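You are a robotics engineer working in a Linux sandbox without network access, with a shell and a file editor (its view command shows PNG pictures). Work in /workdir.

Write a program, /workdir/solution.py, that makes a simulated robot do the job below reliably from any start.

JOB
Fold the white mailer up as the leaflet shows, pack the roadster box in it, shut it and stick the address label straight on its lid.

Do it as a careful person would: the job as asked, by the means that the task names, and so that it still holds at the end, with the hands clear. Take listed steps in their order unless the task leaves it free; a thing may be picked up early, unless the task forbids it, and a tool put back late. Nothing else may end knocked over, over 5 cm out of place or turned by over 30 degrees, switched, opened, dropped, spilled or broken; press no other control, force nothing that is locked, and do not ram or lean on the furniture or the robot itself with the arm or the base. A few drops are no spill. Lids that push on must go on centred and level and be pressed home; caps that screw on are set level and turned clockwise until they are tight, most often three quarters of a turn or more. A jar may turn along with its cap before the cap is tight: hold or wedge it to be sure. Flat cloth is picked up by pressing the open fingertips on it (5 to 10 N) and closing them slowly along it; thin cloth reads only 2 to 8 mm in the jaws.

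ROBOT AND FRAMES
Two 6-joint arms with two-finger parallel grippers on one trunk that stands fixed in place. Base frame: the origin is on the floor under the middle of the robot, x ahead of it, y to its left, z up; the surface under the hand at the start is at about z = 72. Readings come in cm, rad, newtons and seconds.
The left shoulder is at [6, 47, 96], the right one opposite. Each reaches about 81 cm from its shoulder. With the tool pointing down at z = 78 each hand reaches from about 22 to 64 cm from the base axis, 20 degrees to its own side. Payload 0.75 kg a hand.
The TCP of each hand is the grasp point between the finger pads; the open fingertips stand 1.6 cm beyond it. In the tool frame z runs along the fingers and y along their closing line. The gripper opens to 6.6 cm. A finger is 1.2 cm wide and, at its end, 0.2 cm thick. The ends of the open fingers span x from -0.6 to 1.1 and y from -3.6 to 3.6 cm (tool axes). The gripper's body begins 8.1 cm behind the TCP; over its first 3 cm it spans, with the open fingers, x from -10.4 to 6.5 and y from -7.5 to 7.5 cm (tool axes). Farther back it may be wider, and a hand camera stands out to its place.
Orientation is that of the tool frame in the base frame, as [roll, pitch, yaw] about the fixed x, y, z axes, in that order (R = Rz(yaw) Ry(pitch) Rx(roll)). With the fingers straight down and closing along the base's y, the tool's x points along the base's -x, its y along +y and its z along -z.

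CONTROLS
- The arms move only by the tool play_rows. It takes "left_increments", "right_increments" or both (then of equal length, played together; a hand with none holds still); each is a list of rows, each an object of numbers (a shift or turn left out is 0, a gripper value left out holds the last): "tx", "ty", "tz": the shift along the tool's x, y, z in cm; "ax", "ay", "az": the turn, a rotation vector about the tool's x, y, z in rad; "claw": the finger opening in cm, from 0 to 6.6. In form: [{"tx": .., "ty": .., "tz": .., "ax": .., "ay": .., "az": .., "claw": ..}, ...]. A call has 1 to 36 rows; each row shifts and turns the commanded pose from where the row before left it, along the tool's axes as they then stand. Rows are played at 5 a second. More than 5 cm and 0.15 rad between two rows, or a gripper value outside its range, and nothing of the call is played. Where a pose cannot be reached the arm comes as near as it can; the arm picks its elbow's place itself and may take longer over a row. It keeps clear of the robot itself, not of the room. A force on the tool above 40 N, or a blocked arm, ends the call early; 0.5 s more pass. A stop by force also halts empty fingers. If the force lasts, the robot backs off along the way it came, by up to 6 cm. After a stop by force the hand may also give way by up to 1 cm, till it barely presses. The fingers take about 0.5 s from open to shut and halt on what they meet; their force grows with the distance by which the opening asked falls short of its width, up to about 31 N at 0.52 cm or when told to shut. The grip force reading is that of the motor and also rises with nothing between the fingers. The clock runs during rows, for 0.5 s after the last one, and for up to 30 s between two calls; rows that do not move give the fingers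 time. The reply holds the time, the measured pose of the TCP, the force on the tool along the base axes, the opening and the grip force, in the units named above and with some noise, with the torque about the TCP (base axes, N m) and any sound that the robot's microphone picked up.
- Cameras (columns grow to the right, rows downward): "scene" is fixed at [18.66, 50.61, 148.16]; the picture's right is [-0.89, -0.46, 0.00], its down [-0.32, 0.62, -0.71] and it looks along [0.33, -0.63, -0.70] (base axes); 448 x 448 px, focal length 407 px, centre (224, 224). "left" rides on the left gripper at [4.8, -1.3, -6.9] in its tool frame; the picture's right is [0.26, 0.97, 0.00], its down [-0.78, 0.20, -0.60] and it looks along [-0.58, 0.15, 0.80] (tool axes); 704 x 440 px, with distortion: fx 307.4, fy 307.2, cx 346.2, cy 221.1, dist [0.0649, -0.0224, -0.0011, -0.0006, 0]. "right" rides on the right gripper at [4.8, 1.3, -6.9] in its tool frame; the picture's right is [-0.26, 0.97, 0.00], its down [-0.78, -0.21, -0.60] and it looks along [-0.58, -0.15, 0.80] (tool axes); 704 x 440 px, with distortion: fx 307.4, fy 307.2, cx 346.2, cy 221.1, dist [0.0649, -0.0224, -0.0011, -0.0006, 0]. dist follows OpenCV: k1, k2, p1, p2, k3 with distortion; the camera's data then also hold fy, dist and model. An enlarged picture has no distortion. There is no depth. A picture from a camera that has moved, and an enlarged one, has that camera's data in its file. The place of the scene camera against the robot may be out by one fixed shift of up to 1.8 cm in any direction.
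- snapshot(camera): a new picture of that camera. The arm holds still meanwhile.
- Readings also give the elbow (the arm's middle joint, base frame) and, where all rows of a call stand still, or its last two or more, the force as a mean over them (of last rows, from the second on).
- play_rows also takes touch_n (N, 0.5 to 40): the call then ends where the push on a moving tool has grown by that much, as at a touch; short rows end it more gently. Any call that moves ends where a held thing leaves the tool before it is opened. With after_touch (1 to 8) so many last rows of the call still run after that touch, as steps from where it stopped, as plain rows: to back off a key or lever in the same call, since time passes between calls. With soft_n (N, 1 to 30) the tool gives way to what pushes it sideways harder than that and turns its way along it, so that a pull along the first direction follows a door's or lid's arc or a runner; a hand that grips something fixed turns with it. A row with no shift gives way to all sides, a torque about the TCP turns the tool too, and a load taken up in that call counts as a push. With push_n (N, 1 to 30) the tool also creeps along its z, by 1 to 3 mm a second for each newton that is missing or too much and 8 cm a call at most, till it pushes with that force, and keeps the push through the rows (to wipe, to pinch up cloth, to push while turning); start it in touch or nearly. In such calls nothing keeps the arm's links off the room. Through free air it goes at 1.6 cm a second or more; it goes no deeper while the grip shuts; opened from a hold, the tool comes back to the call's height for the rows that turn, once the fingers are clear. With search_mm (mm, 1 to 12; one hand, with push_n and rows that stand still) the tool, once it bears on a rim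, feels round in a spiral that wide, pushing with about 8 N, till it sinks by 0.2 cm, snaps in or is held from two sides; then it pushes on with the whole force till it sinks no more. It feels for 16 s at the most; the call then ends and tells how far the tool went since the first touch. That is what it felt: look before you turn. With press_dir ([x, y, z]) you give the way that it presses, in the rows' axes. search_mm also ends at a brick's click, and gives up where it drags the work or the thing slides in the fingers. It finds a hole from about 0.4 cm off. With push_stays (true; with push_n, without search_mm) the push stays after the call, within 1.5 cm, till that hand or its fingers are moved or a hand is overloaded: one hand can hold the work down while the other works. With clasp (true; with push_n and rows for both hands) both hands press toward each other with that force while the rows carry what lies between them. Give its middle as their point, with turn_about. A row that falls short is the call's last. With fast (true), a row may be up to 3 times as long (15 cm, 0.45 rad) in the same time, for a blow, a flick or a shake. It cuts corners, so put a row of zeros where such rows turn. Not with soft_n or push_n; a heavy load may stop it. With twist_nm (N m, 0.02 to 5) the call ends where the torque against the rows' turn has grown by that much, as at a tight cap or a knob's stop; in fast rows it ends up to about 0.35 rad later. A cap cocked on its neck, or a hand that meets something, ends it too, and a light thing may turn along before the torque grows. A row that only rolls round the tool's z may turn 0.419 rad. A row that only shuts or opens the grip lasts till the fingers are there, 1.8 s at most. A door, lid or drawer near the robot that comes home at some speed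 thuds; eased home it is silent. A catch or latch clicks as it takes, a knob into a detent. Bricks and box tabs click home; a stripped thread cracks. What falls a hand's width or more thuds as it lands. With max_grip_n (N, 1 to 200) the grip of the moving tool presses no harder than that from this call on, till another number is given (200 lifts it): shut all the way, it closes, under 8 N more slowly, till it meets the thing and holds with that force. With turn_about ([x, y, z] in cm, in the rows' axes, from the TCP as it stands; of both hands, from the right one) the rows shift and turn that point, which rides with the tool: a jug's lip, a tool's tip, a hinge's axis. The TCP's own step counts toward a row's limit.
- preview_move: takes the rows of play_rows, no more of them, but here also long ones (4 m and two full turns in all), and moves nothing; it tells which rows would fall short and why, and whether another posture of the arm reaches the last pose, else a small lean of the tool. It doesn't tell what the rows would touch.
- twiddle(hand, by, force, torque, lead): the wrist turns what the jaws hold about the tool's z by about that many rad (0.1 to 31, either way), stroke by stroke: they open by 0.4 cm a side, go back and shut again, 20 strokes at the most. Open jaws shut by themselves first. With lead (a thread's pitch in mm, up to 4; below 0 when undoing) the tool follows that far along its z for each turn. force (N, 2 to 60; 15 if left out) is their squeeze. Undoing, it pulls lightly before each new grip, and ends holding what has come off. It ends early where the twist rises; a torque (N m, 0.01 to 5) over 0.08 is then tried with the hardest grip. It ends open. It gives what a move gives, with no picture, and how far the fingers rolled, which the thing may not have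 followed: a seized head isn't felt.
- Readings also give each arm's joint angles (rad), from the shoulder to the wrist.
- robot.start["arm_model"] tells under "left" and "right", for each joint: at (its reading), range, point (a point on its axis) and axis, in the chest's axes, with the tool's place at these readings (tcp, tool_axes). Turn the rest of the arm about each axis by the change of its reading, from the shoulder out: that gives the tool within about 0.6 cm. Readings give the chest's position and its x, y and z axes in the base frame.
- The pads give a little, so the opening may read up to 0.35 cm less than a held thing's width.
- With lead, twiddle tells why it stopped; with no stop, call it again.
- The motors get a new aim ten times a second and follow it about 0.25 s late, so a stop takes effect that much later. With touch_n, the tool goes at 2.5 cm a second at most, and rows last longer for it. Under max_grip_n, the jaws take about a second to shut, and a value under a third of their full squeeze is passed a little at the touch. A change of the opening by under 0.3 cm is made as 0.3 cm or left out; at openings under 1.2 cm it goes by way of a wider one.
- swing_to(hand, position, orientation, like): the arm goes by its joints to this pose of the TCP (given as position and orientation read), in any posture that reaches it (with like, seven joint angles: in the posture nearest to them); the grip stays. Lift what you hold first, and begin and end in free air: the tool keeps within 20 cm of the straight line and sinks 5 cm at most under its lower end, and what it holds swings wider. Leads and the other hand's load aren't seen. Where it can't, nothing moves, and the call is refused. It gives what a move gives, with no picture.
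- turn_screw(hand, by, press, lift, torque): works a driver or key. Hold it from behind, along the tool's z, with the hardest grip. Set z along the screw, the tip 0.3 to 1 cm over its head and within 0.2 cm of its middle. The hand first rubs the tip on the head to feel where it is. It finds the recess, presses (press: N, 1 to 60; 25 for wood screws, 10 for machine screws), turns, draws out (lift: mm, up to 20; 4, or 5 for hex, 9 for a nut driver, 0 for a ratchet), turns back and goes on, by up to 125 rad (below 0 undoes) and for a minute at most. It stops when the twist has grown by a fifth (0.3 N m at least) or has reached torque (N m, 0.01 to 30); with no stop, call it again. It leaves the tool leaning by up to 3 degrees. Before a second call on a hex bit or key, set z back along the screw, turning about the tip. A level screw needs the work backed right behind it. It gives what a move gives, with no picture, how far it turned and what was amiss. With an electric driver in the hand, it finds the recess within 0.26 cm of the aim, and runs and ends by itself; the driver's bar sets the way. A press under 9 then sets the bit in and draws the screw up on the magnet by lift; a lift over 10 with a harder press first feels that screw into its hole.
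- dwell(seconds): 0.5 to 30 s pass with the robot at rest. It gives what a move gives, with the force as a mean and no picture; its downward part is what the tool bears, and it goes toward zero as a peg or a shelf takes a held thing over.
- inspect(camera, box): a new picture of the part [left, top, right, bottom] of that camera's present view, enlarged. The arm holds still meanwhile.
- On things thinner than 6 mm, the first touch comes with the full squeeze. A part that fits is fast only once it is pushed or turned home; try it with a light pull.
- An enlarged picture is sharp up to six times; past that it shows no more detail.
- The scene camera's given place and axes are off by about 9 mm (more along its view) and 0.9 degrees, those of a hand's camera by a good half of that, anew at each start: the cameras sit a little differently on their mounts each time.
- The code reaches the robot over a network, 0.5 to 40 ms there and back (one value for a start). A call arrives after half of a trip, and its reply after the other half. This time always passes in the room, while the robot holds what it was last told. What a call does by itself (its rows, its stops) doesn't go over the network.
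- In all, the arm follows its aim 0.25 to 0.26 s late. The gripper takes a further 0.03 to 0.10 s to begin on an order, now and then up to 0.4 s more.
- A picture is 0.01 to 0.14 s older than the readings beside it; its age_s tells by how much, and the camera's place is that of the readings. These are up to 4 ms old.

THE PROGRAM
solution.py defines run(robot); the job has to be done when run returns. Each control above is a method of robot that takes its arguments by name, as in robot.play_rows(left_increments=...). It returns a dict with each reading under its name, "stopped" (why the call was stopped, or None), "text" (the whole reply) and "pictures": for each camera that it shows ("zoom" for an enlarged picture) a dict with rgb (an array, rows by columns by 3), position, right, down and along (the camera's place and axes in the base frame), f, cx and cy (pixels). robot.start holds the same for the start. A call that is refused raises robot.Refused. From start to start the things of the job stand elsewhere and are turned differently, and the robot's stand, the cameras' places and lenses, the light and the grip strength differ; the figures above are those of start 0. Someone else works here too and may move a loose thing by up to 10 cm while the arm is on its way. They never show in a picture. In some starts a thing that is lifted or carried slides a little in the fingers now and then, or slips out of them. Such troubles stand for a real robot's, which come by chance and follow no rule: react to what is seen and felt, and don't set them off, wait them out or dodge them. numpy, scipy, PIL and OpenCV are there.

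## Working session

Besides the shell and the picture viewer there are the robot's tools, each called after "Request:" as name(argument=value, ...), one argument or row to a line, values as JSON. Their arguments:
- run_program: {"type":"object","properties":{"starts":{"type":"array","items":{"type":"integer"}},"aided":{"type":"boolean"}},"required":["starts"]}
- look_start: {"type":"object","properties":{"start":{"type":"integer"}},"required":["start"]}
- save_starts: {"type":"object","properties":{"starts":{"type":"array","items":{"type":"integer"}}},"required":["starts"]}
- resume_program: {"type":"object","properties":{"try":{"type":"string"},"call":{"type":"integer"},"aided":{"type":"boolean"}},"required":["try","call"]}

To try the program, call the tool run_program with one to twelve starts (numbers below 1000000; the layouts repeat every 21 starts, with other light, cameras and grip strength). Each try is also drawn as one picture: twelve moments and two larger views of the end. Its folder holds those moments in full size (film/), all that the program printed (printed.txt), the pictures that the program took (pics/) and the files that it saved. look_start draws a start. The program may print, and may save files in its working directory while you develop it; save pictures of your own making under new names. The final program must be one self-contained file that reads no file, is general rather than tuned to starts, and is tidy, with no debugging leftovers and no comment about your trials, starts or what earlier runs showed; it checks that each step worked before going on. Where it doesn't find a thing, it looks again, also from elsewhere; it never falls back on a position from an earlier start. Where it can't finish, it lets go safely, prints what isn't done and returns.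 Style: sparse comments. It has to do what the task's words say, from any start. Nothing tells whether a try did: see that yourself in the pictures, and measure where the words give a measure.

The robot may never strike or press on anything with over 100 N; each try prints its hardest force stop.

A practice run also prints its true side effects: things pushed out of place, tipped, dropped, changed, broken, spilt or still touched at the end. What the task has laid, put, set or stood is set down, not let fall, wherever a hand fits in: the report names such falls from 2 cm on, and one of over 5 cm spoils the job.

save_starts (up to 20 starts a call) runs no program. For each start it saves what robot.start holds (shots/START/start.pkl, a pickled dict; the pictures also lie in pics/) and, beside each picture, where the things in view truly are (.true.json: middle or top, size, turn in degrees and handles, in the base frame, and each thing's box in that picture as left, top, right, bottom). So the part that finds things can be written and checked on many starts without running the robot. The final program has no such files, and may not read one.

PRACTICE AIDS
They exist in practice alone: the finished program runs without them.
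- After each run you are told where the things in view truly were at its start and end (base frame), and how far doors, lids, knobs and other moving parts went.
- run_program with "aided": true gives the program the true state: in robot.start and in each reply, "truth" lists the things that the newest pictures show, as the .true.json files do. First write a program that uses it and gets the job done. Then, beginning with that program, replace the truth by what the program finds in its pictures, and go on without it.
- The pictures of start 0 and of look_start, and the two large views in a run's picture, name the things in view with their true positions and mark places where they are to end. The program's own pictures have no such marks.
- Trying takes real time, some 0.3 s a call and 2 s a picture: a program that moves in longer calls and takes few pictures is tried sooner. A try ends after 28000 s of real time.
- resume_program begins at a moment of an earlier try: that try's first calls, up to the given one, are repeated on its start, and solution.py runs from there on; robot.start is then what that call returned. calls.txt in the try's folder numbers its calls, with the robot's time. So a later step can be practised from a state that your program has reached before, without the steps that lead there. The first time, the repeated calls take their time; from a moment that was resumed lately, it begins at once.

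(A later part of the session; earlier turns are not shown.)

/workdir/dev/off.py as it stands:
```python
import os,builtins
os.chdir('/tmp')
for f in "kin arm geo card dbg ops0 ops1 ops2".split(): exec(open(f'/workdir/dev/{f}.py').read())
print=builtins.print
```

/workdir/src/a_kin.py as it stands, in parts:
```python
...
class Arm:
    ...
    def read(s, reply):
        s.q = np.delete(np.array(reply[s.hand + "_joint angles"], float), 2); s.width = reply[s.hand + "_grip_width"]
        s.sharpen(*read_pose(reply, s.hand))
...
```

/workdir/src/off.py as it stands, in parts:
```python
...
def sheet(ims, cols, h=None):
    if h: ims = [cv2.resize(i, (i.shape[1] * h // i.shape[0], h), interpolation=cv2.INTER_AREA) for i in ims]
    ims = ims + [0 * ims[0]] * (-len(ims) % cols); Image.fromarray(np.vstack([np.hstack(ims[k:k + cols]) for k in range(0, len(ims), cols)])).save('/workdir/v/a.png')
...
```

```bash
cd /workdir/src; cat a_kin.py c_card.py
```

```text
"""Folds a mailer from its flat blank, packs the roadster box in it, shuts it and labels it.

Lengths are in cm, forces in N, joint angles in rad and all other angles in degrees.
"""
import re
from contextlib import suppress
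import cv2
import numpy as np
from scipy.ndimage import map_coordinates
from scipy.optimize import least_squares, minimize
from scipy.spatial.distance import cdist
from scipy.spatial.transform import Rotation

"#Geometry"
U, V, UP = np.eye(3)
ZERO = np.zeros(3)
TABLE = 72.0
def cos(a): return np.cos(np.radians(a))
def sin(a): return np.sin(np.radians(a))
def rx(a): c, n = cos(a), sin(a); return np.array([[1, 0, 0], [0, c, -n], [0, n, c]])
def ry(a): c, n = cos(a), sin(a); return np.array([[c, 0, n], [0, 1, 0], [-n, 0, c]])
def rz(a): c, n = cos(a), sin(a); return np.array([[c, -n, 0], [n, c, 0], [0, 0, 1]])
def rot(vector): return cv2.Rodrigues(np.array(vector, float))[0]
def rotvec(R): return Rotation.from_matrix(R).as_rotvec()
def norm(v): return np.linalg.norm(v, axis=-1)
def unit(v): return np.array(v, float) / norm(v)[..., None]
def wrap(a, period=2 * np.pi): return (a + period / 2) % period - period / 2
def slant(by, toward): return np.array([sin(by) * cos(toward), sin(by) * sin(toward), cos(by)])
def grid(*axes): return np.stack(np.meshgrid(*axes, indexing="ij"), -1).reshape(-1, len(axes))
def block(low, high, step=1.5): return grid(*[np.linspace(a, b, int((b - a) / step) + 2) for a, b in zip(low, high)])
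def turned(p, R, centre, axis, angle): Q = rot(axis * np.radians(angle)); return Q @ (p - centre) + centre, Q @ R
def tool(back, camera):
    """Tool axes from the way toward the wrist and the side on which the camera rides."""
    z = -unit(back); x = unit(camera - z * np.dot(camera, z))
    return np.column_stack([x, np.cross(z, x), z])
def lean(by, toward):
    """A tool that leans toward an azimuth with its camera underneath."""
    return tool(slant(by, toward), slant(90, toward))
DOWN = tool(UP, -U)

"#The arms"
SIDE = {"left": -1, "right": 1}
OTHER = {"left": "right", "right": "left"}
UPPER, BEND, FORE, HAND = np.hypot(30, 5.955), np.arctan2(5.955, 30), 30.0, 20.0
FLANGE = ry(-90) @ DOWN
TIP = np.array([0.25, 0, 1.6])
OPEN = 6.6
LIMITS = np.array([[-3.05, -1.81, .04, -3.05, -1.83, -3.05], [3.05, 1.22, 3.1, 3.05, 2.19, 3.05]])
STIFFNESS = np.array([170, 330, 300, 35, 100, 35])
HOUSING = [block([-2.3, -7.5, -10.5], [2.3, 7.5, -8.3]), block([-3.2, -4, -12.7], [3.2, 4, -8.3]), block([3, -3, -11], [6.3, 3, -7.5]), block([-11.2, -2.5, -14.7], [-3, 2.5, -10.7]), block([-3.5, -3.5, -23], [3.5, 3.5, -12.7])]
def finger(side, opening, depth=8.4):
    """Points on one wedge-shaped finger, in tool axes from the middle between the tips."""
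    back, x, outer = grid(np.arange(0, depth, .15), [-1, 0, 1], [0, 1]).T
    y = opening / 2 + np.where(outer, np.minimum(.2 + .42 * back, 2.5), .085 * back)
    return np.column_stack([x * np.minimum(.6 + .33 * back, 2.7), side * y, -back])
def hand_parts(p, R, opening): return [part @ R.T + p for part in [finger(-1, opening)[::5], finger(1, opening)[::5], *HOUSING]]
CORNERS = np.vstack([grid(*zip(part[0], part[-1])) for part in HOUSING])
def off_platform(points):
    """How far points are from the robot's own platform."""
    return np.maximum(points[:, 0] - 18, points[:, 2] - 84).min()
def shoulder(hand): return np.array([6, -47 * SIDE[hand], 96.0])
def links(hand, q):
    """A point on each joint's axis, the axes, and the tool's axes."""
    side = SIDE[hand]; d = np.degrees(q)
    Z = rz(side * d[0]); A = Z @ ry(d[1] + d[2] - 90); B = A @ rx(side * d[3]); D = B @ ry(d[4])
    top = shoulder(hand); elbow = top + UPPER * Z @ [np.sin(q[1] + BEND), 0, np.cos(q[1] + BEND)]; wrist = elbow + FORE * A[:, 0]
    axes = np.array([side * Z[:, 2], Z[:, 1], Z[:, 1], side * A[:, 0], B[:, 1], side * D[:, 0]])
    return np.array([top, top, elbow, wrist, wrist, wrist]), axes, D @ rx(side * d[5]) @ FLANGE
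def forward(hand, q):
    at, _, R = links(hand, q)
    return at[5] + HAND * R[:, 2], R
def inverse(hand, p, R, near):
    side = SIDE[hand]; wrist = p - HAND * R[:, 2] - shoulder(hand); far = norm(wrist)
    if not 5 < far < UPPER + FORE - .05: return None
    yaw = np.arctan2(wrist[1], wrist[0]); rise = np.arcsin(wrist[2] / far)
    lift = np.pi / 2 - rise - BEND - np.arccos((UPPER ** 2 + far ** 2 - FORE ** 2) / (2 * UPPER * far))
    pitch = np.arccos((FORE ** 2 + far ** 2 - UPPER ** 2) / (2 * FORE * far)) - rise
    W = (rz(np.degrees(yaw)) @ ry(np.degrees(pitch))).T @ R @ FLANGE.T; found = []
    for k in (1, -1):
        q = np.array([side * yaw, lift, pitch + np.pi / 2 - lift, side * np.arctan2(k * W[1, 0], -k * W[2, 0]), k * np.arccos(np.clip(W[0, 0], -1, 1)), side * np.arctan2(k * W[0, 1], k * W[0, 2])])
        q[3::2] = near[3::2] + wrap(q[3::2] - near[3::2]); found.append(q)
    return min(found, key=lambda q: np.abs(q - near).sum())
def jacobian(hand, q):
    at, axes, R = links(hand, q)
    return np.cross(axes, at[5] + R @ (TIP + HAND * UP) - at).T / 100
def leeway(q): return min((q - LIMITS[0]).min(), (LIMITS[1] - q).min())
def read_pose(reply, hand): return np.array(reply[hand + "_position"], float), Rotation.from_euler("xyz", reply[hand + "_orientation"]).as_matrix()
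def camera_axes(picture): return Rotation.from_matrix(np.column_stack([picture[k] for k in ("right", "down", "along")])).as_matrix()
class Trouble(Exception):
    """A step cannot go on as planned."""
class Refusal(Trouble):
    """The robot would not make a move."""
class Arm:
    """One arm's readings, commands and calibration. Its poses are those of the middle between the fingertips."""
    def __init__(s, hand, start):
        s.hand = hand; s.errors = np.zeros(18); s.learnt = np.zeros((2, 6))
        p, R = read_pose(start, hand); picture = start["pictures"][hand]
        s.mount = R.T @ (picture["position"] - p) - TIP, R.T @ camera_axes(picture)
        s.read(start); s.claw = min(s.width, OPEN); s.settle(s.q, s.q, np.zeros(6))
    def read(s, reply):
        s.q = np.delete(np.array(reply[s.hand + "_joint angles"], float), 2); s.width = reply[s.hand + "_grip_width"]
        s.sharpen(*read_pose(reply, s.hand))
    def sharpen(s, p, R):
        """The tool's pose is read more finely than the joints."""
        q = inverse(s.hand, p, R, s.q)
        if q is not None and np.abs(q - s.q).max() < .02: s.q = q
    def settle(s, wanted, ordered, run):
        s.wanted, s.ordered, s.run = wanted, ordered, run
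        s.goal, s.push, s.preload = s.pose(wanted), ZERO, np.zeros(6)
    def lag(s, q, run):
        """How far gravity and friction leave each joint from its command after it has run that way."""
        at, axes, R = links(s.hand, q); weights = ((.75, at[2], 2), (.4, at[3], 3), (.9, at[5] + R @ [-1, 0, 7], 6))
        load = -.0981 * sum(mass * np.cross(axes, p - at)[:, 2] * (np.arange(6) < joints) for mass, p, joints in weights)
        sag = load * [0, .185, .11, .35, .38, .3]; band = np.abs(load) * [0, .1, .045, 0, 0, 0] + [.18, .5, .35, .1, .28, .15]
        return np.where(run > 0, np.radians(sag - band) + s.learnt[0], np.radians(sag + band) + s.learnt[1])
    def learn(s):
        miss = np.clip(s.q - s.ordered - s.lag(s.q, s.run), -.015, .015)
        s.learnt += .3 * miss * [s.run > .012, s.run < -.012]
    def foot(s):
        B = rot(s.errors[9:12]); middle = np.array([35, 0, TABLE])
        return B, middle - B @ middle + s.errors[6:9]
    def pose(s, q=None):
        p, R = forward(s.hand, (s.q if q is None else q) + s.errors[:6]); B, t = s.foot()
        return B @ (p + R @ TIP) + t, B @ R
    def camera(s, q):
        p, R = s.pose(q)
        return p + R @ (s.mount[0] + s.errors[12:15]), R @ rot(s.errors[15:]) @ s.mount[1]
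    def solve(s, p, R, near):
        B, t = s.foot(); q = inverse(s.hand, B.T @ (p - R @ TIP - t), B.T @ R, near + s.errors[:6])
        return None if q is None else q - s.errors[:6]
    def parts(s, q, opening):
        at = links(s.hand, q + s.errors[:6])[0]; cube = block([-3.5] * 3, [3.5] * 3, 8)
        return hand_parts(*s.pose(q), opening) + [np.vstack([cube + p for p in np.linspace(a, b, 8)]) for a, b in (at[1:3], at[2:4])]
    def posture(s, poses):
        """How awkward it is to follow these poses, and the best joint angles to begin with."""
        best = np.inf, None; first = s.solve(*poses[0][:2], np.zeros(6))
        if first is None: return best
        crowding = 5 * max(0, 1.5 - min(off_platform(CORNERS @ R.T + p) for p, R, *_ in poses))
        for q in (first, wrap(first * [1, 1, 1, 1, -1, 1] + [0, 0, 0, np.pi, 0, np.pi])):
            Q = [q]; bend = q[4]
            for p, R, *_ in poses:
                Q.append(s.solve(p, R, Q[-1]))
                if Q[-1] is None: return best
            Q = np.array(Q[1:]); twist = np.abs(Q).max(0); jump = np.abs(np.diff(Q[:, 3], prepend=Q[0, 3])).max()
            cost = crowding + 1.2 * twist[3] + .3 * twist[5] + 1.5 * (bend < 0) + 100 * max(0, .15 - leeway(Q)) + 3 * max(0, jump - .6) + 12 * max(0, .6 - Q[:, 2].min())
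            if cost < best[0]: best = cost, Q[0]
        return best

"#The mailer, in its own axes: u along its length, v toward the lid, and up"
CARD = .28
def symmetric(half): return half + [(-u, v) for u, v in half[::-1]]
def cut_blank():
    """Each panel's parent, a point on its crease, the crease's direction and the outline."""
    panels = {"base": (None, ZERO, U, symmetric([(8.83, -5.26), (8.83, 5.26)])),
              "front": ("base", -5.26 * V, -U, symmetric([(0, -8.92), (.54, -9.06), (.93, -9.46), (1.08, -10), (8.5, -10), (8.5, -5.26)])[:-1]),
              "back": ("base", 5.26 * V, U, symmetric([(8.5, 5.26), (8.5, 10.07)])),
              "lid": ("back", 10.07 * V, U, symmetric([(7.71, 10.07), (7.71, 20.22)])),
              "flap": ("lid", 20.22 * V, U, symmetric([(7.18, 20.22), (7.18, 22.3), (6.9, 23.32), (6.1, 24.05), (5.1, 24.3)]))}
    for hand, side in SIDE.items():
        for name, parent, outline in (
                ("front ear", "front", [(8.5, -9.8), (10.8, -9.62), (13.17, -8.17), (13.17, -5.87), (12.75, -5.5), (8.5, -5.5)]),
                ("back ear", "back", [(8.5, 5.5), (12.75, 5.5), (13.17, 5.87), (13.17, 8.17), (10.8, 9.6), (8.5, 9.78)]),
                ("wing", "lid", [(7.71, 10.26), (8.55, 10.48), (9.28, 11.02), (9.93, 11.82), (11.48, 14.6), (11.48, 18.13), (7.71, 19.47)]),
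                ("outer", "base", [(8.83, -5.3), (13.63, -5.3), (13.63, 5.3), (8.83, 5.3)]),
                ("top", hand + " outer", [(13.63, -4.9), (14.31, -4.9), (14.31, 4.9), (13.63, 4.9)]),
                ("inner", hand + " top", [(14.31, -4.9), (18.68, -4.6), (18.68, 4.6), (14.31, 4.9)])):
            panels[f"{hand} {name}"] = parent, side * outline[0][0] * U, -side * V, [(side * u, v) for u, v in outline[::side]]
    return panels
PANELS = cut_blank()
CREASES = list(PANELS)[1:]
def placed(folds):
    """Each panel's turn and shift from the flat blank."""
    out = {"base": (np.eye(3), ZERO)}
    for name in CREASES:
        parent, at, axis, _ = PANELS[name]; R, t = out[parent]; hinge = at + UP * CARD / 2; Q = rot(axis * np.radians(folds.get(name, 0)))
        out[name] = R @ Q, R @ (hinge - Q @ hinge) + t
    return out
def spot(folds, name, u, v, z=0):
    R, t = placed(folds)[name]
    return R @ [u, v, z] + t
def within(name, points):
    outline = np.array(PANELS[name][3]); along = np.roll(outline, -1, 0) - outline
    if name == "front": return (np.abs(points[:, :2] - [0, -7.63]) < [8.5, 2.37]).all(1)
    return (along[:, 0] * (points[:, 1:2] - outline[:, 1]) >= along[:, 1] * (points[:, :1] - outline[:, 0])).all(1)
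def tip_at(p, R, opening, side):
    """Where the middle between the tips has to be for the finger on that side to have its tip at p."""
    return np.array(p, float) - R[:, 1] * np.sign(R[:, 1] @ side) * opening / 2
def against(folds, name, u, v, R, opening=0, side=None, depth=4):
    """Where the tool has to be for a finger to bear on a panel's outer face with its tip over (u, v)."""
    Q, t = placed(folds)[name]; middle = ZERO if side is None else tip_at(ZERO, R, opening, side)
    fingers = np.vstack([finger(k, opening, depth) for k in ((-1, 1) if side is None else [np.sign(R[:, 1] @ side)])])
    points = (fingers @ R.T + middle) @ Q + [u, v, 0]
    return Q @ [u, v, -max(points[within(name, points), 2], default=0)] + t + middle
class Frame:
    """Turns waypoints given in a thing's axes for the right hand into waypoints for either hand, mirrored for the left."""
    def __init__(s, pose, hand):
        s.R = rz(pose["yaw"]) @ np.diag([SIDE[hand], 1, 1]); s.t = np.array([pose["x"], pose["y"], TABLE]); s.flip = np.diag([1, SIDE[hand], 1])
    def __call__(s, p, R=None, claw=None, force=ZERO): return s.R @ p + s.t, None if R is None else s.R @ R @ s.flip, claw, s.R @ force
    def local(s, p): return s.R.T @ (p - s.t)
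```

```bash
cd /workdir/src; cat z_dev.py; cat lg.sh sm.sh
```

```text
import pickle, time as _time, traceback, sys
np.set_printoptions(precision=2, suppress=True, linewidth=200)
_log = open("log.txt", "w", buffering=1)
def log(*a): print(*a, file=_log)
TRUE = {"front": "front wall", "back": "back wall", "lid": "lid", "flap": "tuck flap"}
for _h in SIDE: TRUE |= {f"{_h} {a}": f"{_h} {b}" for a, b in (("front ear", "front ear"), ("back ear", "back ear"), ("wing", "lid wing"), ("outer", "outer wall"), ("top", "wall top"), ("inner", "inner wall"))}
def short(n): return n if n in ("x", "y", "yaw", "lid", "flap") else "".join(w[0] for w in n.split()).upper()
class Count:
    def __init__(s, robot): s.r = robot; s.n = 0; s.start = robot.start; s.Refused = robot.Refused; s.T = {}; s.fresh = set(); s.t = 0; s.note(robot.start)
    def note(s, r):
        new = {t["name"]: t for t in r.get("truth", [])}; s.T.update(new); s.fresh = set(new); s.t = r.get("t", s.t)
    def __getattr__(s, k):
        def call(**kw):
            try: r = getattr(s.r, k)(**kw)
            except s.Refused as e: log("  ! refused", k, str(e)[:150]); raise
            s.n += 1; s.note(r)
            t = [l for l in r["text"].split("\n") if l and "joints allow" not in l and not re.match(r"(t|(left_|right_|chest|truth|scene|zoom|left|right)[a-z_ ]*):", l)]
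            if t and k not in ("inspect", "snapshot") and "as was asked" not in t[0]: log("  !", s.n, " ".join(t).replace("; the commanded pose is now the measured one", "")[:170])
            return r
        return call
class D: job = robot = None; views = []; offset = ZERO, 0.; stage = ""; notes = []; last = {}
def true_state(raw=False):
    T = D.robot.T
    if "white mailer" not in T: return {}
    m = T["white mailer"]; out = dict(x=m["centre"][0], y=m["centre"][1], yaw=m["yaw"])
    if not raw: out = mine(out)
    return out | {k: T["white mailer " + v]["now"] for k, v in TRUE.items() if "white mailer " + v in T}
def mine(pose):
    t, a = D.offset; x, y, _ = rz(a) @ [pose["x"], pose["y"], 0] + t
    return dict(x=x, y=y, yaw=pose["yaw"] + a)
def arms(): return {h: pickle.loads(pickle.dumps(a)) for h, a in D.job.arm.items()}
def plain(a): return dict(vars(a))
_picture = Rig.picture
def picture(s, hand):
    v = _picture(s, hand); v.index = D.robot.n
    D.views.append(dict(n=D.robot.n, stage=D.stage, hand=hand, arms={h: pickle.loads(pickle.dumps(plain(a))) for h, a in s.arm.items()}, lens={k: x for k, x in v.lens.items() if k != "rgb"},
                        png=cv2.imencode(".png", v.lens["rgb"])[1], T=dict(D.robot.T), fresh=set(D.robot.fresh), state=dict(D.job.state), true=true_state(), offset=D.offset))
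    return v
Rig.picture = picture
_calibrate = calibrate
def calibrate(arms, layouts):
    t0 = _time.process_time(); left = _calibrate(arms, layouts); T = true_state(True); S = layouts[-1][0]
    if T: D.offset = np.array([S["x"] - T["x"], S["y"] - T["y"], 0]), 0.
    log("  calibrate", left.round(1), "off", D.offset[0][:2], "yaw", round(S["yaw"] - T.get("yaw", 0), 1), f"{_time.process_time() - t0:.1f}s")
    return left
_sight = Job.sight
def sight(s, hand, *where):
    ok = _sight(s, hand, *where)
    if not ok: log("  no sighting", hand, where, D.robot.n)
    return ok
Job.sight = sight
def diff(S, T): return " ".join(f"{short(k)}={T[k]:.{1 if k in 'xy' else 0}f}{S[k] - T[k]:+.{2 if k in 'xy' else 1 if k == 'yaw' else 0}f}" for k in T if k in LEVEL or abs(S[k] - T[k]) > 3)
_fit_mailer = fit_mailer
def fit_mailer(state, views, unsure, others, reach):
    t0 = _time.process_time(); out, share = _fit_mailer(state, views, unsure, others, reach); t0 = _time.process_time() - t0
    T = true_state(); D.notes.append(dict(views=[v.index for v in views], state=dict(state), doubts=unsure, others=others, reach=reach, out=dict(out), share=share, true=T, stage=D.stage))
    log(f"  fit {views[-1].index} r{reach} {share:.2f}", diff(out, T) if T else "", "|", " ".join(f"{short(k)}={x:.{1 if k in LEVEL else 0}f}" for k, x in out.items() if k in unsure or k in LEVEL and not T))
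    return out, share
_withdraw = Job.withdraw
def withdraw(s):
    e = sys.exc_info()
    if e[1]:
        log("TROUBLE", D.robot.n, " < ".join(f.name for f in traceback.extract_tb(e[2])[:0:-1] if f.name not in ("g", "move", "<lambda>", "both", "call")), repr(e[1])[:150]); [at(h) for h in SIDE]; shot("trouble")
        if not RETRY: raise SystemError("no retry")
    _withdraw(s)
Job.withdraw = withdraw
_find_box = find_box
def find_box(view, *a):
    out = _find_box(view, *a); b = D.robot.T.get("roadster box")
    if b: T = mine(dict(x=b["centre"][0], y=b["centre"][1], yaw=b["yaw"])); log(f"  box {view.index} true {T['x']:.1f} {T['y']:.1f} z{b['centre'][2] - 72:.1f} {T['yaw']:.0f}", out and f"{out['x'] - T['x']:+.1f} {out['y'] - T['y']:+.1f} {wrap(out['yaw'] - T['yaw'], 180):+.0f}")
    return out
def watched(cls, name):
    f = getattr(cls, name)
    def g(s, *a, **k):
        if name in ("roll", "sweep", "fold_wing", "pry_ear", "take_box"): mark("_".join([name] + [str(x) for x in a[:1] if isinstance(x, (str, int))]))
        out = f(s, *a, **k); shot(" ".join([name] + [str(x) for x in a[:2] if isinstance(x, (str, int))])); return out
    g.__name__ = name; setattr(cls, name, g)
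for _n in "drag pry_ear lever_wall pinch hold_back hold_side fold_ear sweep roll take_box overfold hold_flap fold_wing".split(): watched(Job, _n)
def shot(tag, w=70):
    if not SHOTS: return
    sc = D.scene; d = np.array([D.job.state["x"], D.job.state["y"], 76]) - sc["position"]; c = np.clip(np.array([d @ sc["right"], d @ sc["down"]]) / (d @ sc["along"]) * sc["f"] + 224, w, 448 - w)
    im = np.ascontiguousarray(D.robot.inspect(camera="scene", box=[int(c[0] - w), int(c[1] - w), int(c[0] + w), int(c[1] + w)])["pictures"]["zoom"]["rgb"]).copy()
    cv2.putText(im, f"{D.robot.n} {tag}", (5, 20), 0, .7, (255, 255, 0), 2); cv2.imwrite(f"d{D.robot.n:04d}.png", im[..., ::-1])
    log(f"  [{D.robot.n}] {tag}:", changes())
def at(hand, tag=""):
    m = D.job.frame(hand); a = D.job.arm[hand]; p = m.local(a.pose()[0]); log("   ", tag, hand[0], "tip", p, "err", p - m.local(a.goal[0]), "w", a.width)
_move = Rig.move
def move(s, paths, *a, **k):
    try: _move(s, paths, *a, **k)
    finally:
        if TRACE:
            f = sys._getframe(1)
            while f.f_code.co_name in ("move", "both", "goto", "g"): f = f.f_back
            out = []
            for h in paths:
                m = D.job.frame(h); arm = s.arm[h]; p = m.local(arm.pose()[0]); out.append(f"{h[0]} {p.round(1)} e{(p - m.local(arm.goal[0])).round(1)} w{arm.width:.1f}")
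            if any(x in f.f_code.co_name for x in TRACE.split(",")) or TRACE == "1": log(f"     {D.robot.n} {f.f_code.co_name}", re.sub(r"\[ +", "[", re.sub(" +", " ", " | ".join(out))), changes(), foot(list(paths)[0]) if f.f_code.co_name == "lock" else "")
Rig.move = move
def foot(h):
    T = true_state(); a = [T[f"{h} {k}"] for k in ("outer", "top", "inner")]; return f"<{a[0]:.1f} {a[1]:.1f} sum {sum(a):.1f}>"
def changes():
    T = true_state(); out = " ".join(f"{short(k)}={x:.{1 if k in 'xy' else 0}f}" for k, x in T.items() if abs(x - D.last.get(k, 0)) > (.15 if k in "xy" else .9))
    D.last = {k: x if abs(x - D.last.get(k, 0)) > (.15 if k in "xy" else .9) else D.last.get(k, 0) for k, x in T.items()}; return out
def freeze(job):
    layouts = [(pose, [(x[0].hand, *x[1:]) for x in sightings]) for pose, sightings in job.layouts]
    return pickle.dumps(dict(job={k: x for k, x in vars(job).items() if k not in ("rig", "arm", "layouts")}, layouts=layouts, rig={k: x for k, x in vars(job.rig).items() if k not in ("robot", "arm", "heard")},
                             arms={h: plain(a) for h, a in job.arm.items()}, n=D.robot.n, T=D.robot.T, offset=D.offset, scene=D.scene))
def thaw(job, blob):
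    m = pickle.loads(blob); vars(job).update(m["job"]); vars(job.rig).update(m["rig"])
    for h, a in job.arm.items(): vars(a).update(m["arms"][h])
    job.layouts = [(pose, [(job.arm[x[0]], *x[1:]) for x in sightings]) for pose, sightings in m["layouts"]]
    D.robot.n, D.robot.T, D.offset, D.scene = m["n"], m["T"], m["offset"], m["scene"]
def mark(key):
    if key not in D.marks: D.marks[key] = dict(key=key, n=D.robot.n, blob=freeze(D.job), lenses=D.lenses); pickle.dump(D.marks, open("marks.pkl", "wb"))
def label_truth():
    T = D.robot.T
    if "address label" not in T or "white mailer" not in T: return ""
    L = T["address label"]; S = true_state(True); p = Frame(S, "right").local(np.array(L["centre"], float))
    return f"u {p[0]:.2f} v {p[1]:.2f} z {p[2]:.2f} yaw {wrap(L['yaw'] - S['yaw'], 360):.0f} lid {S['lid']:.0f} flap {S['flap']:.0f}"
def run(robot):
    D.robot = Count(robot); t0 = _time.time(); marks = D.marks = {}
    if RESUME: robot.start["pictures"] = robot.start.get("pictures") or {}; D.robot.start = dict(robot.start, pictures=RESUME["lenses"])
    job = D.job = Job(D.robot); lenses = D.lenses = {h: {k: x for k, x in p.items() if k != "rgb"} for h, p in D.robot.start["pictures"].items()}; D.scene = lenses["scene"]
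    if RESUME: thaw(job, RESUME["blob"])
    try:
        first = RESUME and RESUME["key"]
        if DO: names = dict(globals(), s=job, THEN=None); exec(DO, names); first = names["THEN"] or "never"
        for name, step in STEPS + EXTRA:
            key = step.__name__
            if first and key != first: continue
            first = None; mark(key)
            log(f"== {key} @{D.robot.n} sim {D.robot.t:.0f} real {_time.time() - t0:.0f} cpu {_time.process_time():.0f}"); D.stage = key
            if key == UNTIL: break
            if not job.attempt(step): raise SystemError('gave up')
        D.robot.snapshot(camera="scene"); log("  label", label_truth())
        log(f"== end @{D.robot.n} sim {D.robot.t:.0f} real {_time.time() - t0:.0f} cpu {_time.process_time():.0f}")
    except Exception:
        log("STOPPED", " < ".join(f"{f.name}:{f.lineno}" for f in traceback.extract_tb(sys.exc_info()[2])[:0:-1]), repr(sys.exc_info()[1]))
        try:
            for h in SIDE: at(h)
            shot("stop")
            for h in SIDE: job.rig.picture(h)
        except Exception as e: log(repr(e))
    finally: pickle.dump(D.views, open("views.pkl", "wb")); pickle.dump(D.notes, open("notes.pkl", "wb"))
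EXTRA = []
#!/bin/bash
cd /workdir/runs; d=$(ls -td * | head -1); echo $d; cut -c1-${1:-220} $d/log.txt
#!/bin/bash
# sm.sh run : one line per start
for d in /workdir/runs/$1*_start*; do echo "$(basename $d): $(grep '^== ' $d/log.txt | tail -1) $(grep '^  label u' $d/log.txt | tail -1) $(grep STOPPED $d/log.txt | sed 's/ < g:[0-9]*//g; s/ < <lambda>:[0-9]*//; s/move:[0-9]* < //g' | cut -c1-230)"; grep TROUBLE $d/log.txt | sed 's/ < attempt//; s/; the commanded.*//; s/^/    /' | cut -c1-170 | head -${2:-4}; done
```

```bash
cd /workdir/src; ./sm.sh 130 3 | cut -c1-200; grep -n -A6 -B3 "TROUBLE" ../runs/130_start0/log.txt | cut -c1-200 | head -50
```

```text
130_start0: == left_side @282 sim 430 real 451 cpu 28  STOPPED  SystemError('gave up')
    TROUBLE 404 lock < roll < side < left_side Trouble('the left wall did not click home')
    TROUBLE 435 look < see_side < left_side Trouble('the mailer is not seen as it should be')
    TROUBLE 462 look < see_side < left_side Trouble('the mailer is not seen as it should be')
130_start1: == left_wing @544 sim 810 real 1023 cpu 84  STOPPED  SystemError('gave up')
    TROUBLE 198 overfold < back_wall Trouble('a pose was out of reach')
    TROUBLE 241 overfold < back_wall Trouble('a pose was out of reach')
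    TROUBLE 556 goto < hold_side < strayed < left_wing Trouble('the left hand did not get there')
130_start10: == left_side @287 sim 439 real 461 cpu 32  STOPPED  SystemError('gave up')
    TROUBLE 408 lock < roll < side < left_side Trouble('the left wall did not click home')
    TROUBLE 471 roll < side < left_side Trouble('stopped in row 5 (left hand): the force on the tool passed its limit at 41 N (the readings are from after the stop)
    TROUBLE 534 roll < side < left_side Trouble('stopped in row 5 (left hand): the force on the tool passed its limit at 40 N (the readings are from after the stop)
130_start2: == right_side @590 sim 886 real 1219 cpu 106  STOPPED  SystemError('gave up')
    TROUBLE 346 lock < roll < side < left_side Trouble('the left wall did not click home')
    TROUBLE 409 roll < side < left_side Trouble('stopped in row 5 (left hand): the force on the tool passed its limit at 40 N (the readings are from after the stop)
    TROUBLE 473 roll < side < left_side Trouble('stopped in row 1 (left hand): the force on the tool passed its limit at 40 N (the readings are from after the stop)
130_start3: == left_side @282 sim 424 real 461 cpu 28  STOPPED  SystemError('gave up')
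    TROUBLE 403 lock < roll < side < left_side Trouble('the left wall did not click home')
    TROUBLE 466 roll < side < left_side Trouble('stopped in row 5 (left hand): the force on the tool passed its limit at 40 N (the readings are from after the stop)
    TROUBLE 529 roll < side < left_side Trouble('stopped in row 5 (left hand): the force on the tool passed its limit at 40 N (the readings are from after the stop)
130_start4: == lay_out @57 sim 74 real 72 cpu 8  STOPPED  SystemError('gave up')
    TROUBLE 22 take_box < clear_box Trouble('the roadster box is not held')
    TROUBLE 81 watch < sight < sight < gauge < lay_out Trouble('the left hand finds no place to look from')
    TROUBLE 118 watch < sight < sight < gauge < lay_out Trouble('the left hand finds no place to look from')
130_start6: == label_lid @730 sim 1053 real 1421 cpu 103  STOPPED  SystemError('gave up')
    TROUBLE 767 straight < travel < goto < label_lid Trouble('a pose was out of reach')
    TROUBLE 802 straight < travel < goto < label_lid Trouble('a pose was out of reach')
    TROUBLE 837 straight < travel < goto < label_lid Trouble('a pose was out of reach')
130_start7: == label_lid @644 sim 935 real 1267 cpu 92  STOPPED  SystemError('gave up')
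    TROUBLE 681 straight < travel < goto < label_lid Trouble('a pose was out of reach')
    TROUBLE 715 straight < travel < goto < label_lid Trouble('a pose was out of reach')
    TROUBLE 749 straight < travel < goto < label_lid Trouble('a pose was out of reach')
34-  fit 339 r2.4 0.45 x=35.0-0.03 y=3.3+0.16 yaw=-91+1.0 LBE=82+6 RW=5-4 | F=84 lid=-14 LFE=80 LBE=87 LO=3 LT=-2 LI=1
35-  [348] sweep left: y=3.1 LBE=88 LO=45 LT=31 LI=3 RW=3 RO=1 RT=1
36-  ! 369 stopped in row 3 (left hand): the held thing left the tool
37:TROUBLE 404 lock < roll < side < left_side Trouble('the left wall did not click home')
38-     l tip [ 8.46 -0.73  7.01] err [ 0.01 -0.13  0.01] w 3.54
39-     r tip [7.29 4.45 3.02] err [-0.07 -0.62 -0.06] w 0.2
40-  [405] trouble: x=34.3 F=86 LFE=84 LO=51 LT=54 LI=66 RW=5
41-  fit 428 r2.4 -0.11 x=37.5-1.28 y=-0.9+0.67 yaw=-98-1.0 B=74-14 lid=-16+79 LFE=83-3 LBE=82+6 LO=51+21 LT=52-28 LI=63-27 | B=60 lid=62 LO=72 LT=24 LI=36
42-  fit 428 r12 -0.06 x=37.5+2.30 y=-0.9-2.93 yaw=-98+0.2 B=74-15 LBE=82+6 LO=51+39 LT=52+35 LI=63+30 | B=59 lid=-19 LO=90 LT=87 LI=93
43-  fit 435 r2.4 -0.11 x=37.5+1.66 y=-0.9+2.99 yaw=-98+1.1 B=74+19 lid=-16+100 LFE=83-3 LBE=82+6 LO=51+36 LT=52+34 LI=63-52 | B=93 lid=84 LO=86 LT=86 LI=12
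44-  fit 435 r12 -0.11 x=37.5+2.25 y=-0.9-3.28 yaw=-98+0.2 B=74-54 lid=-16+4 LFE=83-3 LBE=82+6 LO=51+10 LT=52-22 LI=63-63 | B=20 lid=-13 LO=61 LT=30 LI=0
45:TROUBLE 435 look < see_side < left_side Trouble('the mailer is not seen as it should be')
46-     l tip [10.74 -4.6  23.69] err [-0.06  0.    0.17] w 6.6
47-     r tip [41.54 -9.06 22.69] err [ 0.04 -0.09 -0.31] w 1.69
48-  [436] trouble: x=37.5 y=-0.9 yaw=-98 B=74 lid=-16 LBE=82 LT=52 LI=63 RW=-0 RO=-0
49-  fit 455 r2.4 -0.11 x=37.5-1.14 y=-0.9+2.22 yaw=-98-1.0 B=74-14 lid=-16+79 LFE=83-3 LBE=82+6 LO=51+16 LT=52-22 LI=63-33 | B=60 lid=62 LO=66 LT=30 LI=30
50-  fit 455 r12 -0.06 x=37.5+2.31 y=-0.9-2.97 yaw=-98+0.4 B=74-21 lid=-16+100 LFE=83-3 LBE=82+6 LO=51+41 LT=52+38 LI=63+30 | B=54 lid=84 LO=91 LT=90 LI=93
51-  fit 462 r2.4 -0.13 x=37.5+0.68 y=-0.9+0.74 yaw=-98-1.5 B=74+18 lid=-16+77 LFE=83-3 LBE=82+6 LO=51+27 LT=52-37 LI=63-28 | B=92 lid=60 LO=78 LT=15 LI=36
52-  fit 462 r12 -0.10 x=37.5+2.42 y=-0.9-2.98 yaw=-98+1.6 B=74-9 lid=-16+103 LFE=83-3 LBE=82+6 LO=51+10 LT=52-19 LI=63-63 | B=66 lid=86 LO=60 LT=33 LI=0
53:TROUBLE 462 look < see_side < left_side Trouble('the mailer is not seen as it should be')
54-     l tip [10.77 -4.62 23.71] err [-0.03 -0.01  0.19] w 6.6
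55-     r tip [41.62 -9.02 22.69] err [ 0.12 -0.05 -0.31] w 3.19
56-  [463] trouble: 
57-  fit 482 r2.4 -0.10 x=37.5-0.49 y=-0.9+2.48 yaw=-98-0.3 lid=-16+110 LFE=83-3 LBE=82+6 LO=51+18 LT=52-19 LI=63-36 | B=72 lid=93 LO=69 LT=33 LI=27
58-  fit 482 r12 -0.06 x=37.5+2.18 y=-0.9-3.00 yaw=-98+0.2 B=74-18 LFE=83-3 LBE=82+6 LO=51+41 LT=52+32 LI=63+30 | B=56 lid=-16 LO=92 LT=84 LI=93
59-  fit 489 r2.4 -0.18 x=37.5-6.64 y=-0.9-0.14 yaw=-98+8.3 B=74+21 lid=-16+66 LFE=83-3 LBE=82+6 LO=51+31 LT=52-34 | B=95 lid=50 LO=81 LT=18 LI=66
60-  fit 489 r12 -0.10 x=37.5+2.14 y=-0.9-3.31 yaw=-98+0.2 B=74-53 lid=-16+4 LFE=83-3 LBE=82+6 LO=51+7 LT=52-19 LI=63-60 | B=21 lid=-12 LO=57 LT=33 LI=3
61:TROUBLE 489 look < see_side < left_side Trouble('the mailer is not seen as it should be')
62-     l tip [10.75 -4.63 23.68] err [-0.05 -0.02  0.16] w 6.6
63-     r tip [41.54 -9.04 22.71] err [ 0.04 -0.07 -0.29] w 4.69
64-  [490] trouble: 
65-  fit 509 r2.4 -0.12 x=37.5-0.80 y=-0.9+3.59 yaw=-98-0.1 B=74-14 lid=-16+64 LFE=83-3 LBE=82+6 LO=51+23 LT=52-19 LI=63-36 | B=61 lid=47 LO=73 LT=33 LI=27
66-  fit 509 r12 -0.06 x=37.5+2.29 y=-0.9-3.16 yaw=-98+0.3 B=74-18 LFE=83-3 LBE=82+6 LO=51+40 LT=52+32 LI=63+30 | B=56 lid=-16 LO=91 LT=84 LI=93
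67-  fit 516 r2.4 -0.12 x=37.5+1.54 y=-0.9+2.24 yaw=-98+3.3 B=74+19 lid=-16+100 LFE=83-3 LBE=82+6 LO=51+33 LT=52+41 LI=63-48 | B=93 lid=84 LO=83 LT=93 LI=15
68-  fit 516 r12 -0.11 x=37.5+2.29 y=-0.9-3.14 yaw=-98+0.4 B=74-54 lid=-16+4 LFE=83-3 LBE=82+6 LO=51+11 LT=52-21 LI=63-63 | B=20 lid=-12 LO=61 LT=31 LI=1
69:TROUBLE 516 look < see_side < left_side Trouble('the mailer is not seen as it should be')
70-     l tip [10.73 -4.61 23.69] err [-0.07 -0.    0.17] w 6.6
71-     r tip [41.63 -8.98 22.69] err [ 0.13 -0.02 -0.31] w 6.19
72-  [517] trouble: 
73-  fit 536 r2.4 -0.12 x=37.5-0.42 y=-0.9+2.49 yaw=-98-0.2 lid=-16+109 LFE=83-3 LBE=82+6 LO=51+21 LT=52-19 LI=63-45 | B=71 lid=92 LO=72 LT=33 LI=18
74-  fit 536 r12 -0.06 x=37.5+2.31 y=-0.9-3.01 yaw=-98+0.3 B=74-20 lid=-16+4 LFE=83-3 LBE=82+6 LO=51+40 LT=52+41 LI=63+30 | B=54 lid=-13 LO=91 LT=93 LI=93
75-  fit 543 r2.4 -0.12 x=37.5+1.46 y=-0.9+2.27 yaw=-98+1.5 B=74+18 lid=-16+97 LFE=83-3 LBE=82+6 LO=51+33 LT=52+29 LI=63-55 | B=92 lid=81 LO=84 LT=81 LI=9
76-  fit 543 r12 -0.10 x=37.5+2.30 y=-0.9-3.18 yaw=-98+0.5 B=74-52 LFE=83-3 LBE=82+6 LO=51+10 LT=52-22 LI=63-63 | B=22 lid=-15 LO=61 LT=30 LI=0
77:TROUBLE 543 look < see_side < left_side Trouble('the mailer is not seen as it should be')
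78-     l tip [10.72 -4.65 23.69] err [-0.08 -0.04  0.17] w 6.6
79-     r tip [41.56 -9.03 22.71] err [ 0.06 -0.06 -0.29] w 6.59
80-  [544] trouble: 
81-STOPPED  SystemError('gave up')
82-     l tip [34.41 -8.98 22.95] err [-0.08  0.   -0.05] w 6.6
83-     r tip [41.54 -8.91 23.06] err [0.04 0.06 0.06] w 6.59
```

```bash
cd /workdir/runs/130_start0; ls | head -30; ls film; cat /workdir/src/off.py; sed -n 400,425p calls.txt | cut -c1-160
```

```text
calls.txt
d0023.png
d0047.png
d0113.png
d0187.png
d0195.png
d0203.png
d0236.png
d0244.png
d0251.png
d0259.png
d0270.png
d0301.png
d0305.png
d0322.png
d0330.png
d0348.png
d0405.png
d0436.png
d0463.png
d0490.png
d0517.png
d0544.png
d0556.png
film
film.png
log.txt
marks.pkl
notes.pkl
pics
00_0s.png
01_35s.png
02_70s.png
03_107s.png
04_152s.png
05_220s.png
06_274s.png
07_378s.png
08_534s.png
09_661s.png
10_813s.png
11_943s.png
import glob, pickle, json, time, sys, os
from PIL import Image
for _f in sorted(glob.glob('/workdir/src/[a-f]_*.py')): exec(compile(open(_f).read(), _f, 'exec'))
np.set_printoptions(precision=2, suppress=True, linewidth=200)
class Dummy:
    def __init__(s, st): s.start = st
def draw(view, shape, state, z=1, col=(255, 0, 0), im=None):
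    if im is None: im = cv2.resize(np.uint8(255 * (view.rgb / 255) ** .7 * np.where(view.free, 1, .6)[..., None] + np.where(view.free, 0, 1)[..., None] * [0, 0, 60]), None, fx=z, fy=z, interpolation=cv2.INTER_CUBIC)
    P, T = shape.edges(state); w = shape.shown(state, view.eye)
    for p, k in zip(view.project(P[w > 0]), w[w > 0]): cv2.circle(im, tuple(np.int32(((p + .5) * z - .5) * 16)), 10, col if k > .55 else (0, 255, 255), -1, cv2.LINE_AA, 4)
    return im
def sheet(ims, cols, h=None):
    if h: ims = [cv2.resize(i, (i.shape[1] * h // i.shape[0], h), interpolation=cv2.INTER_AREA) for i in ims]
    ims = ims + [0 * ims[0]] * (-len(ims) % cols); Image.fromarray(np.vstack([np.hstack(ims[k:k + cols]) for k in range(0, len(ims), cols)])).save('/workdir/v/a.png')
def rundir(n=None):
    ds = sorted(glob.glob('/workdir/runs/*'), key=os.path.getmtime)
    return ds[-1] if n is None else glob.glob(f'/workdir/runs/{n:03d}_*' if isinstance(n, int) else f'/workdir/runs/{n}')[0]
def records(n=None): return pickle.load(open(rundir(n) + '/views.pkl', 'rb'))
def load(r):
    rig = Dummy(None); rig.arm = {}
    for h, d in r['arms'].items(): a = rig.arm[h] = Arm.__new__(Arm); vars(a).update(d)
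    return View(rig, r['hand'], r['lens'] | dict(rgb=cv2.imdecode(r['png'], 1)))
def tagged(im, t): im = np.ascontiguousarray(im); cv2.putText(im, t, (5, 20), 0, .7, (255, 255, 0), 2); return im
def raw(r): return tagged(cv2.imdecode(r['png'], 1), f"{r['n']} {r['hand'][0]} {r['stage']}")
def job_at(run, key):
    """A job with the state of a mark; its rig only records waypoints."""
    m = pickle.loads(pickle.load(open(glob.glob(f'/workdir/runs/{run}')[0] + '/marks.pkl', 'rb'))[key]['blob'])
    s = Job.__new__(Job); vars(s).update(m['job']); s.rig = Rig.__new__(Rig); vars(s.rig).update(m['rig']); s.rig.arm = s.arm = {}; s.rig.heard = ''
    for h, d in m['arms'].items(): a = s.arm[h] = Arm.__new__(Arm); vars(a).update(d)
    return s
def joints(arm, path, flip=False):
    q = arm.solve(*path[0][:2], np.zeros(6))
    if q is None: return None
    if flip: q = wrap(q * [1, 1, 1, 1, -1, 1] + [0, 0, 0, np.pi, 0, np.pi])
    out = []
    for p, R, *_ in path:
        q = arm.solve(p, R, q); out.append(q)
        if q is None: return None
    return np.array(out)
400 610.2 s play_rows
401 611.9 s play_rows
402 613.0 s play_rows
403 614.8 s play_rows
404 617.1 s play_rows
405 617.2 s inspect
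406 618.0 s swing_to
407 618.9 s play_rows
408 619.7 s swing_to
409 620.9 s play_rows
410 621.6 s swing_to
411 623.0 s play_rows
412 624.0 s swing_to
413 626.6 s swing_to
414 627.5 s swing_to
415 628.2 s swing_to
416 629.6 s play_rows
417 631.0 s swing_to
418 633.1 s swing_to
419 634.0 s swing_to
420 635.1 s swing_to
421 636.6 s swing_to
422 637.3 s play_rows
423 638.1 s swing_to
424 638.2 s snapshot
425 639.4 s swing_to
```

```bash
cd /workdir/src; cat > /tmp/a.py <<'E'
exec(open('off.py').read())
d='/workdir/runs/130_start0/'
sheet([cv2.imread(d+f)[...,::-1] for f in ('d0405.png','d0436.png')],2,420)
E
python3 /tmp/a.py
```

```text
(no output)
```

View /workdir/v/a.png

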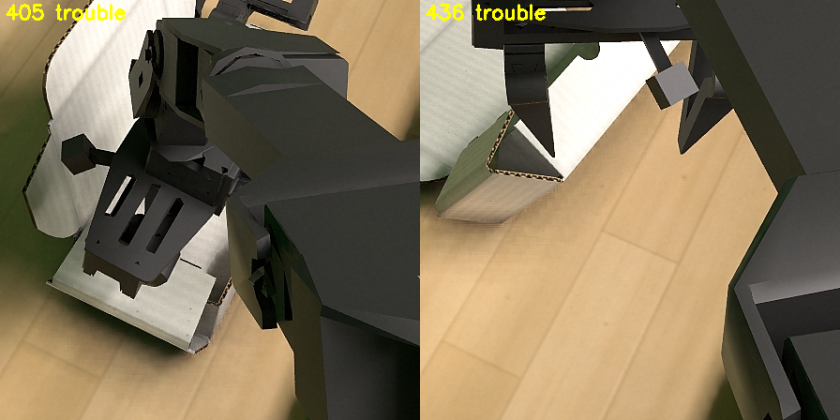

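View /workdir/runs/130_start0/film/11_943s.png

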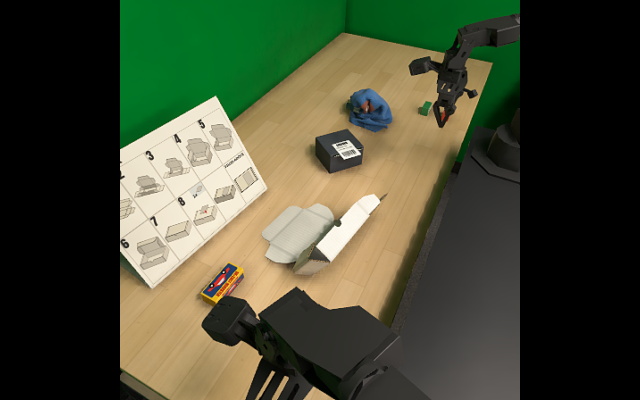

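```bash
cd /workdir/runs; for k in 1 2 6 7; do echo "--- $k"; grep -B3 -A2 "out of reach')" 130_start$k/log.txt | grep -v "^  fit" | cut -c1-250 | head -7; done; grep -n "N (" 130_start7/log.txt | cut -c1-200 | head; grep -i "force" 130_start7/printed.txt | head -5 | cut -c1-250
```

```text
--- 1
  [185] lever_wall 1: B=27 LBE=13
  [193] pinch left: B=55 lid=6 LW=1
  ! 198 left hand out of reach, approached as far as the arm can: row 19 (row 19: the arm would meet the robot's body; short by 0.4 cm and 0.017 rad)
TROUBLE 198 overfold < back_wall Trouble('a pose was out of reach')
     l tip [ 6.55 -5.66  8.88] err [  0.05 -15.86  -0.54] w 0.3
     r tip [ 34.83 -10.65  22.86] err [-0.    0.02 -0.14] w 6.57
--
--- 2
  ! refused swing_to it found no way there; nothing moved
  ! 636 stops so far: 2, the hardest at 40 N
  ! 637 right hand out of reach, approached as far as the arm can: row 1 (row 1: the arm would meet the robot's body; short by 1.2 cm and 0.0 rad) stops so far: 2, the hardest at
TROUBLE 637 goto < fold_ear < side < right_side Trouble('a pose was out of reach')
     l tip [8.67 0.04 2.08] err [ 0.1  -0.15 -0.21] w 0.83
     r tip [13.81 -9.02  4.47] err [-0.56 -0.06 -0.33] w 0.0
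--
--- 6
  ! refused swing_to it found no way there; nothing moved
  ! 767 right hand out of reach, approached as far as the arm can: row 5 (row 5: the arm would meet the robot's body; short by 1.0 cm and 0.0 rad)
TROUBLE 767 straight < travel < goto < label_lid Trouble('a pose was out of reach')
     l tip [ 38.87 -15.16  23.08] err [0.04 0.11 0.08] w 6.61
     r tip [39.43 -7.21 11.04] err [  0.     0.04 -13.83] w 2.55
--
  ! refused swing_to it found no way there; nothing moved
--- 7
  ! refused swing_to it found no way there; nothing moved
  ! 681 right hand out of reach, approached as far as the arm can: row 6 (row 6: the arm would meet the robot's body; short by 0.6 cm and 0.0 rad) the right forearm leant on some
TROUBLE 681 straight < travel < goto < label_lid Trouble('a pose was out of reach')
     l tip [ 38.77 -14.63  23.  ] err [-0.1  -0.02 -0.  ] w 6.58
     r tip [34.17 -7.37 10.34] err [ -0.06  -0.   -14.53] w 2.54
--
  ! 714 hardest press of base, trunk or arm so far: 65 N stops so far: 2, the hardest at 49 N
```

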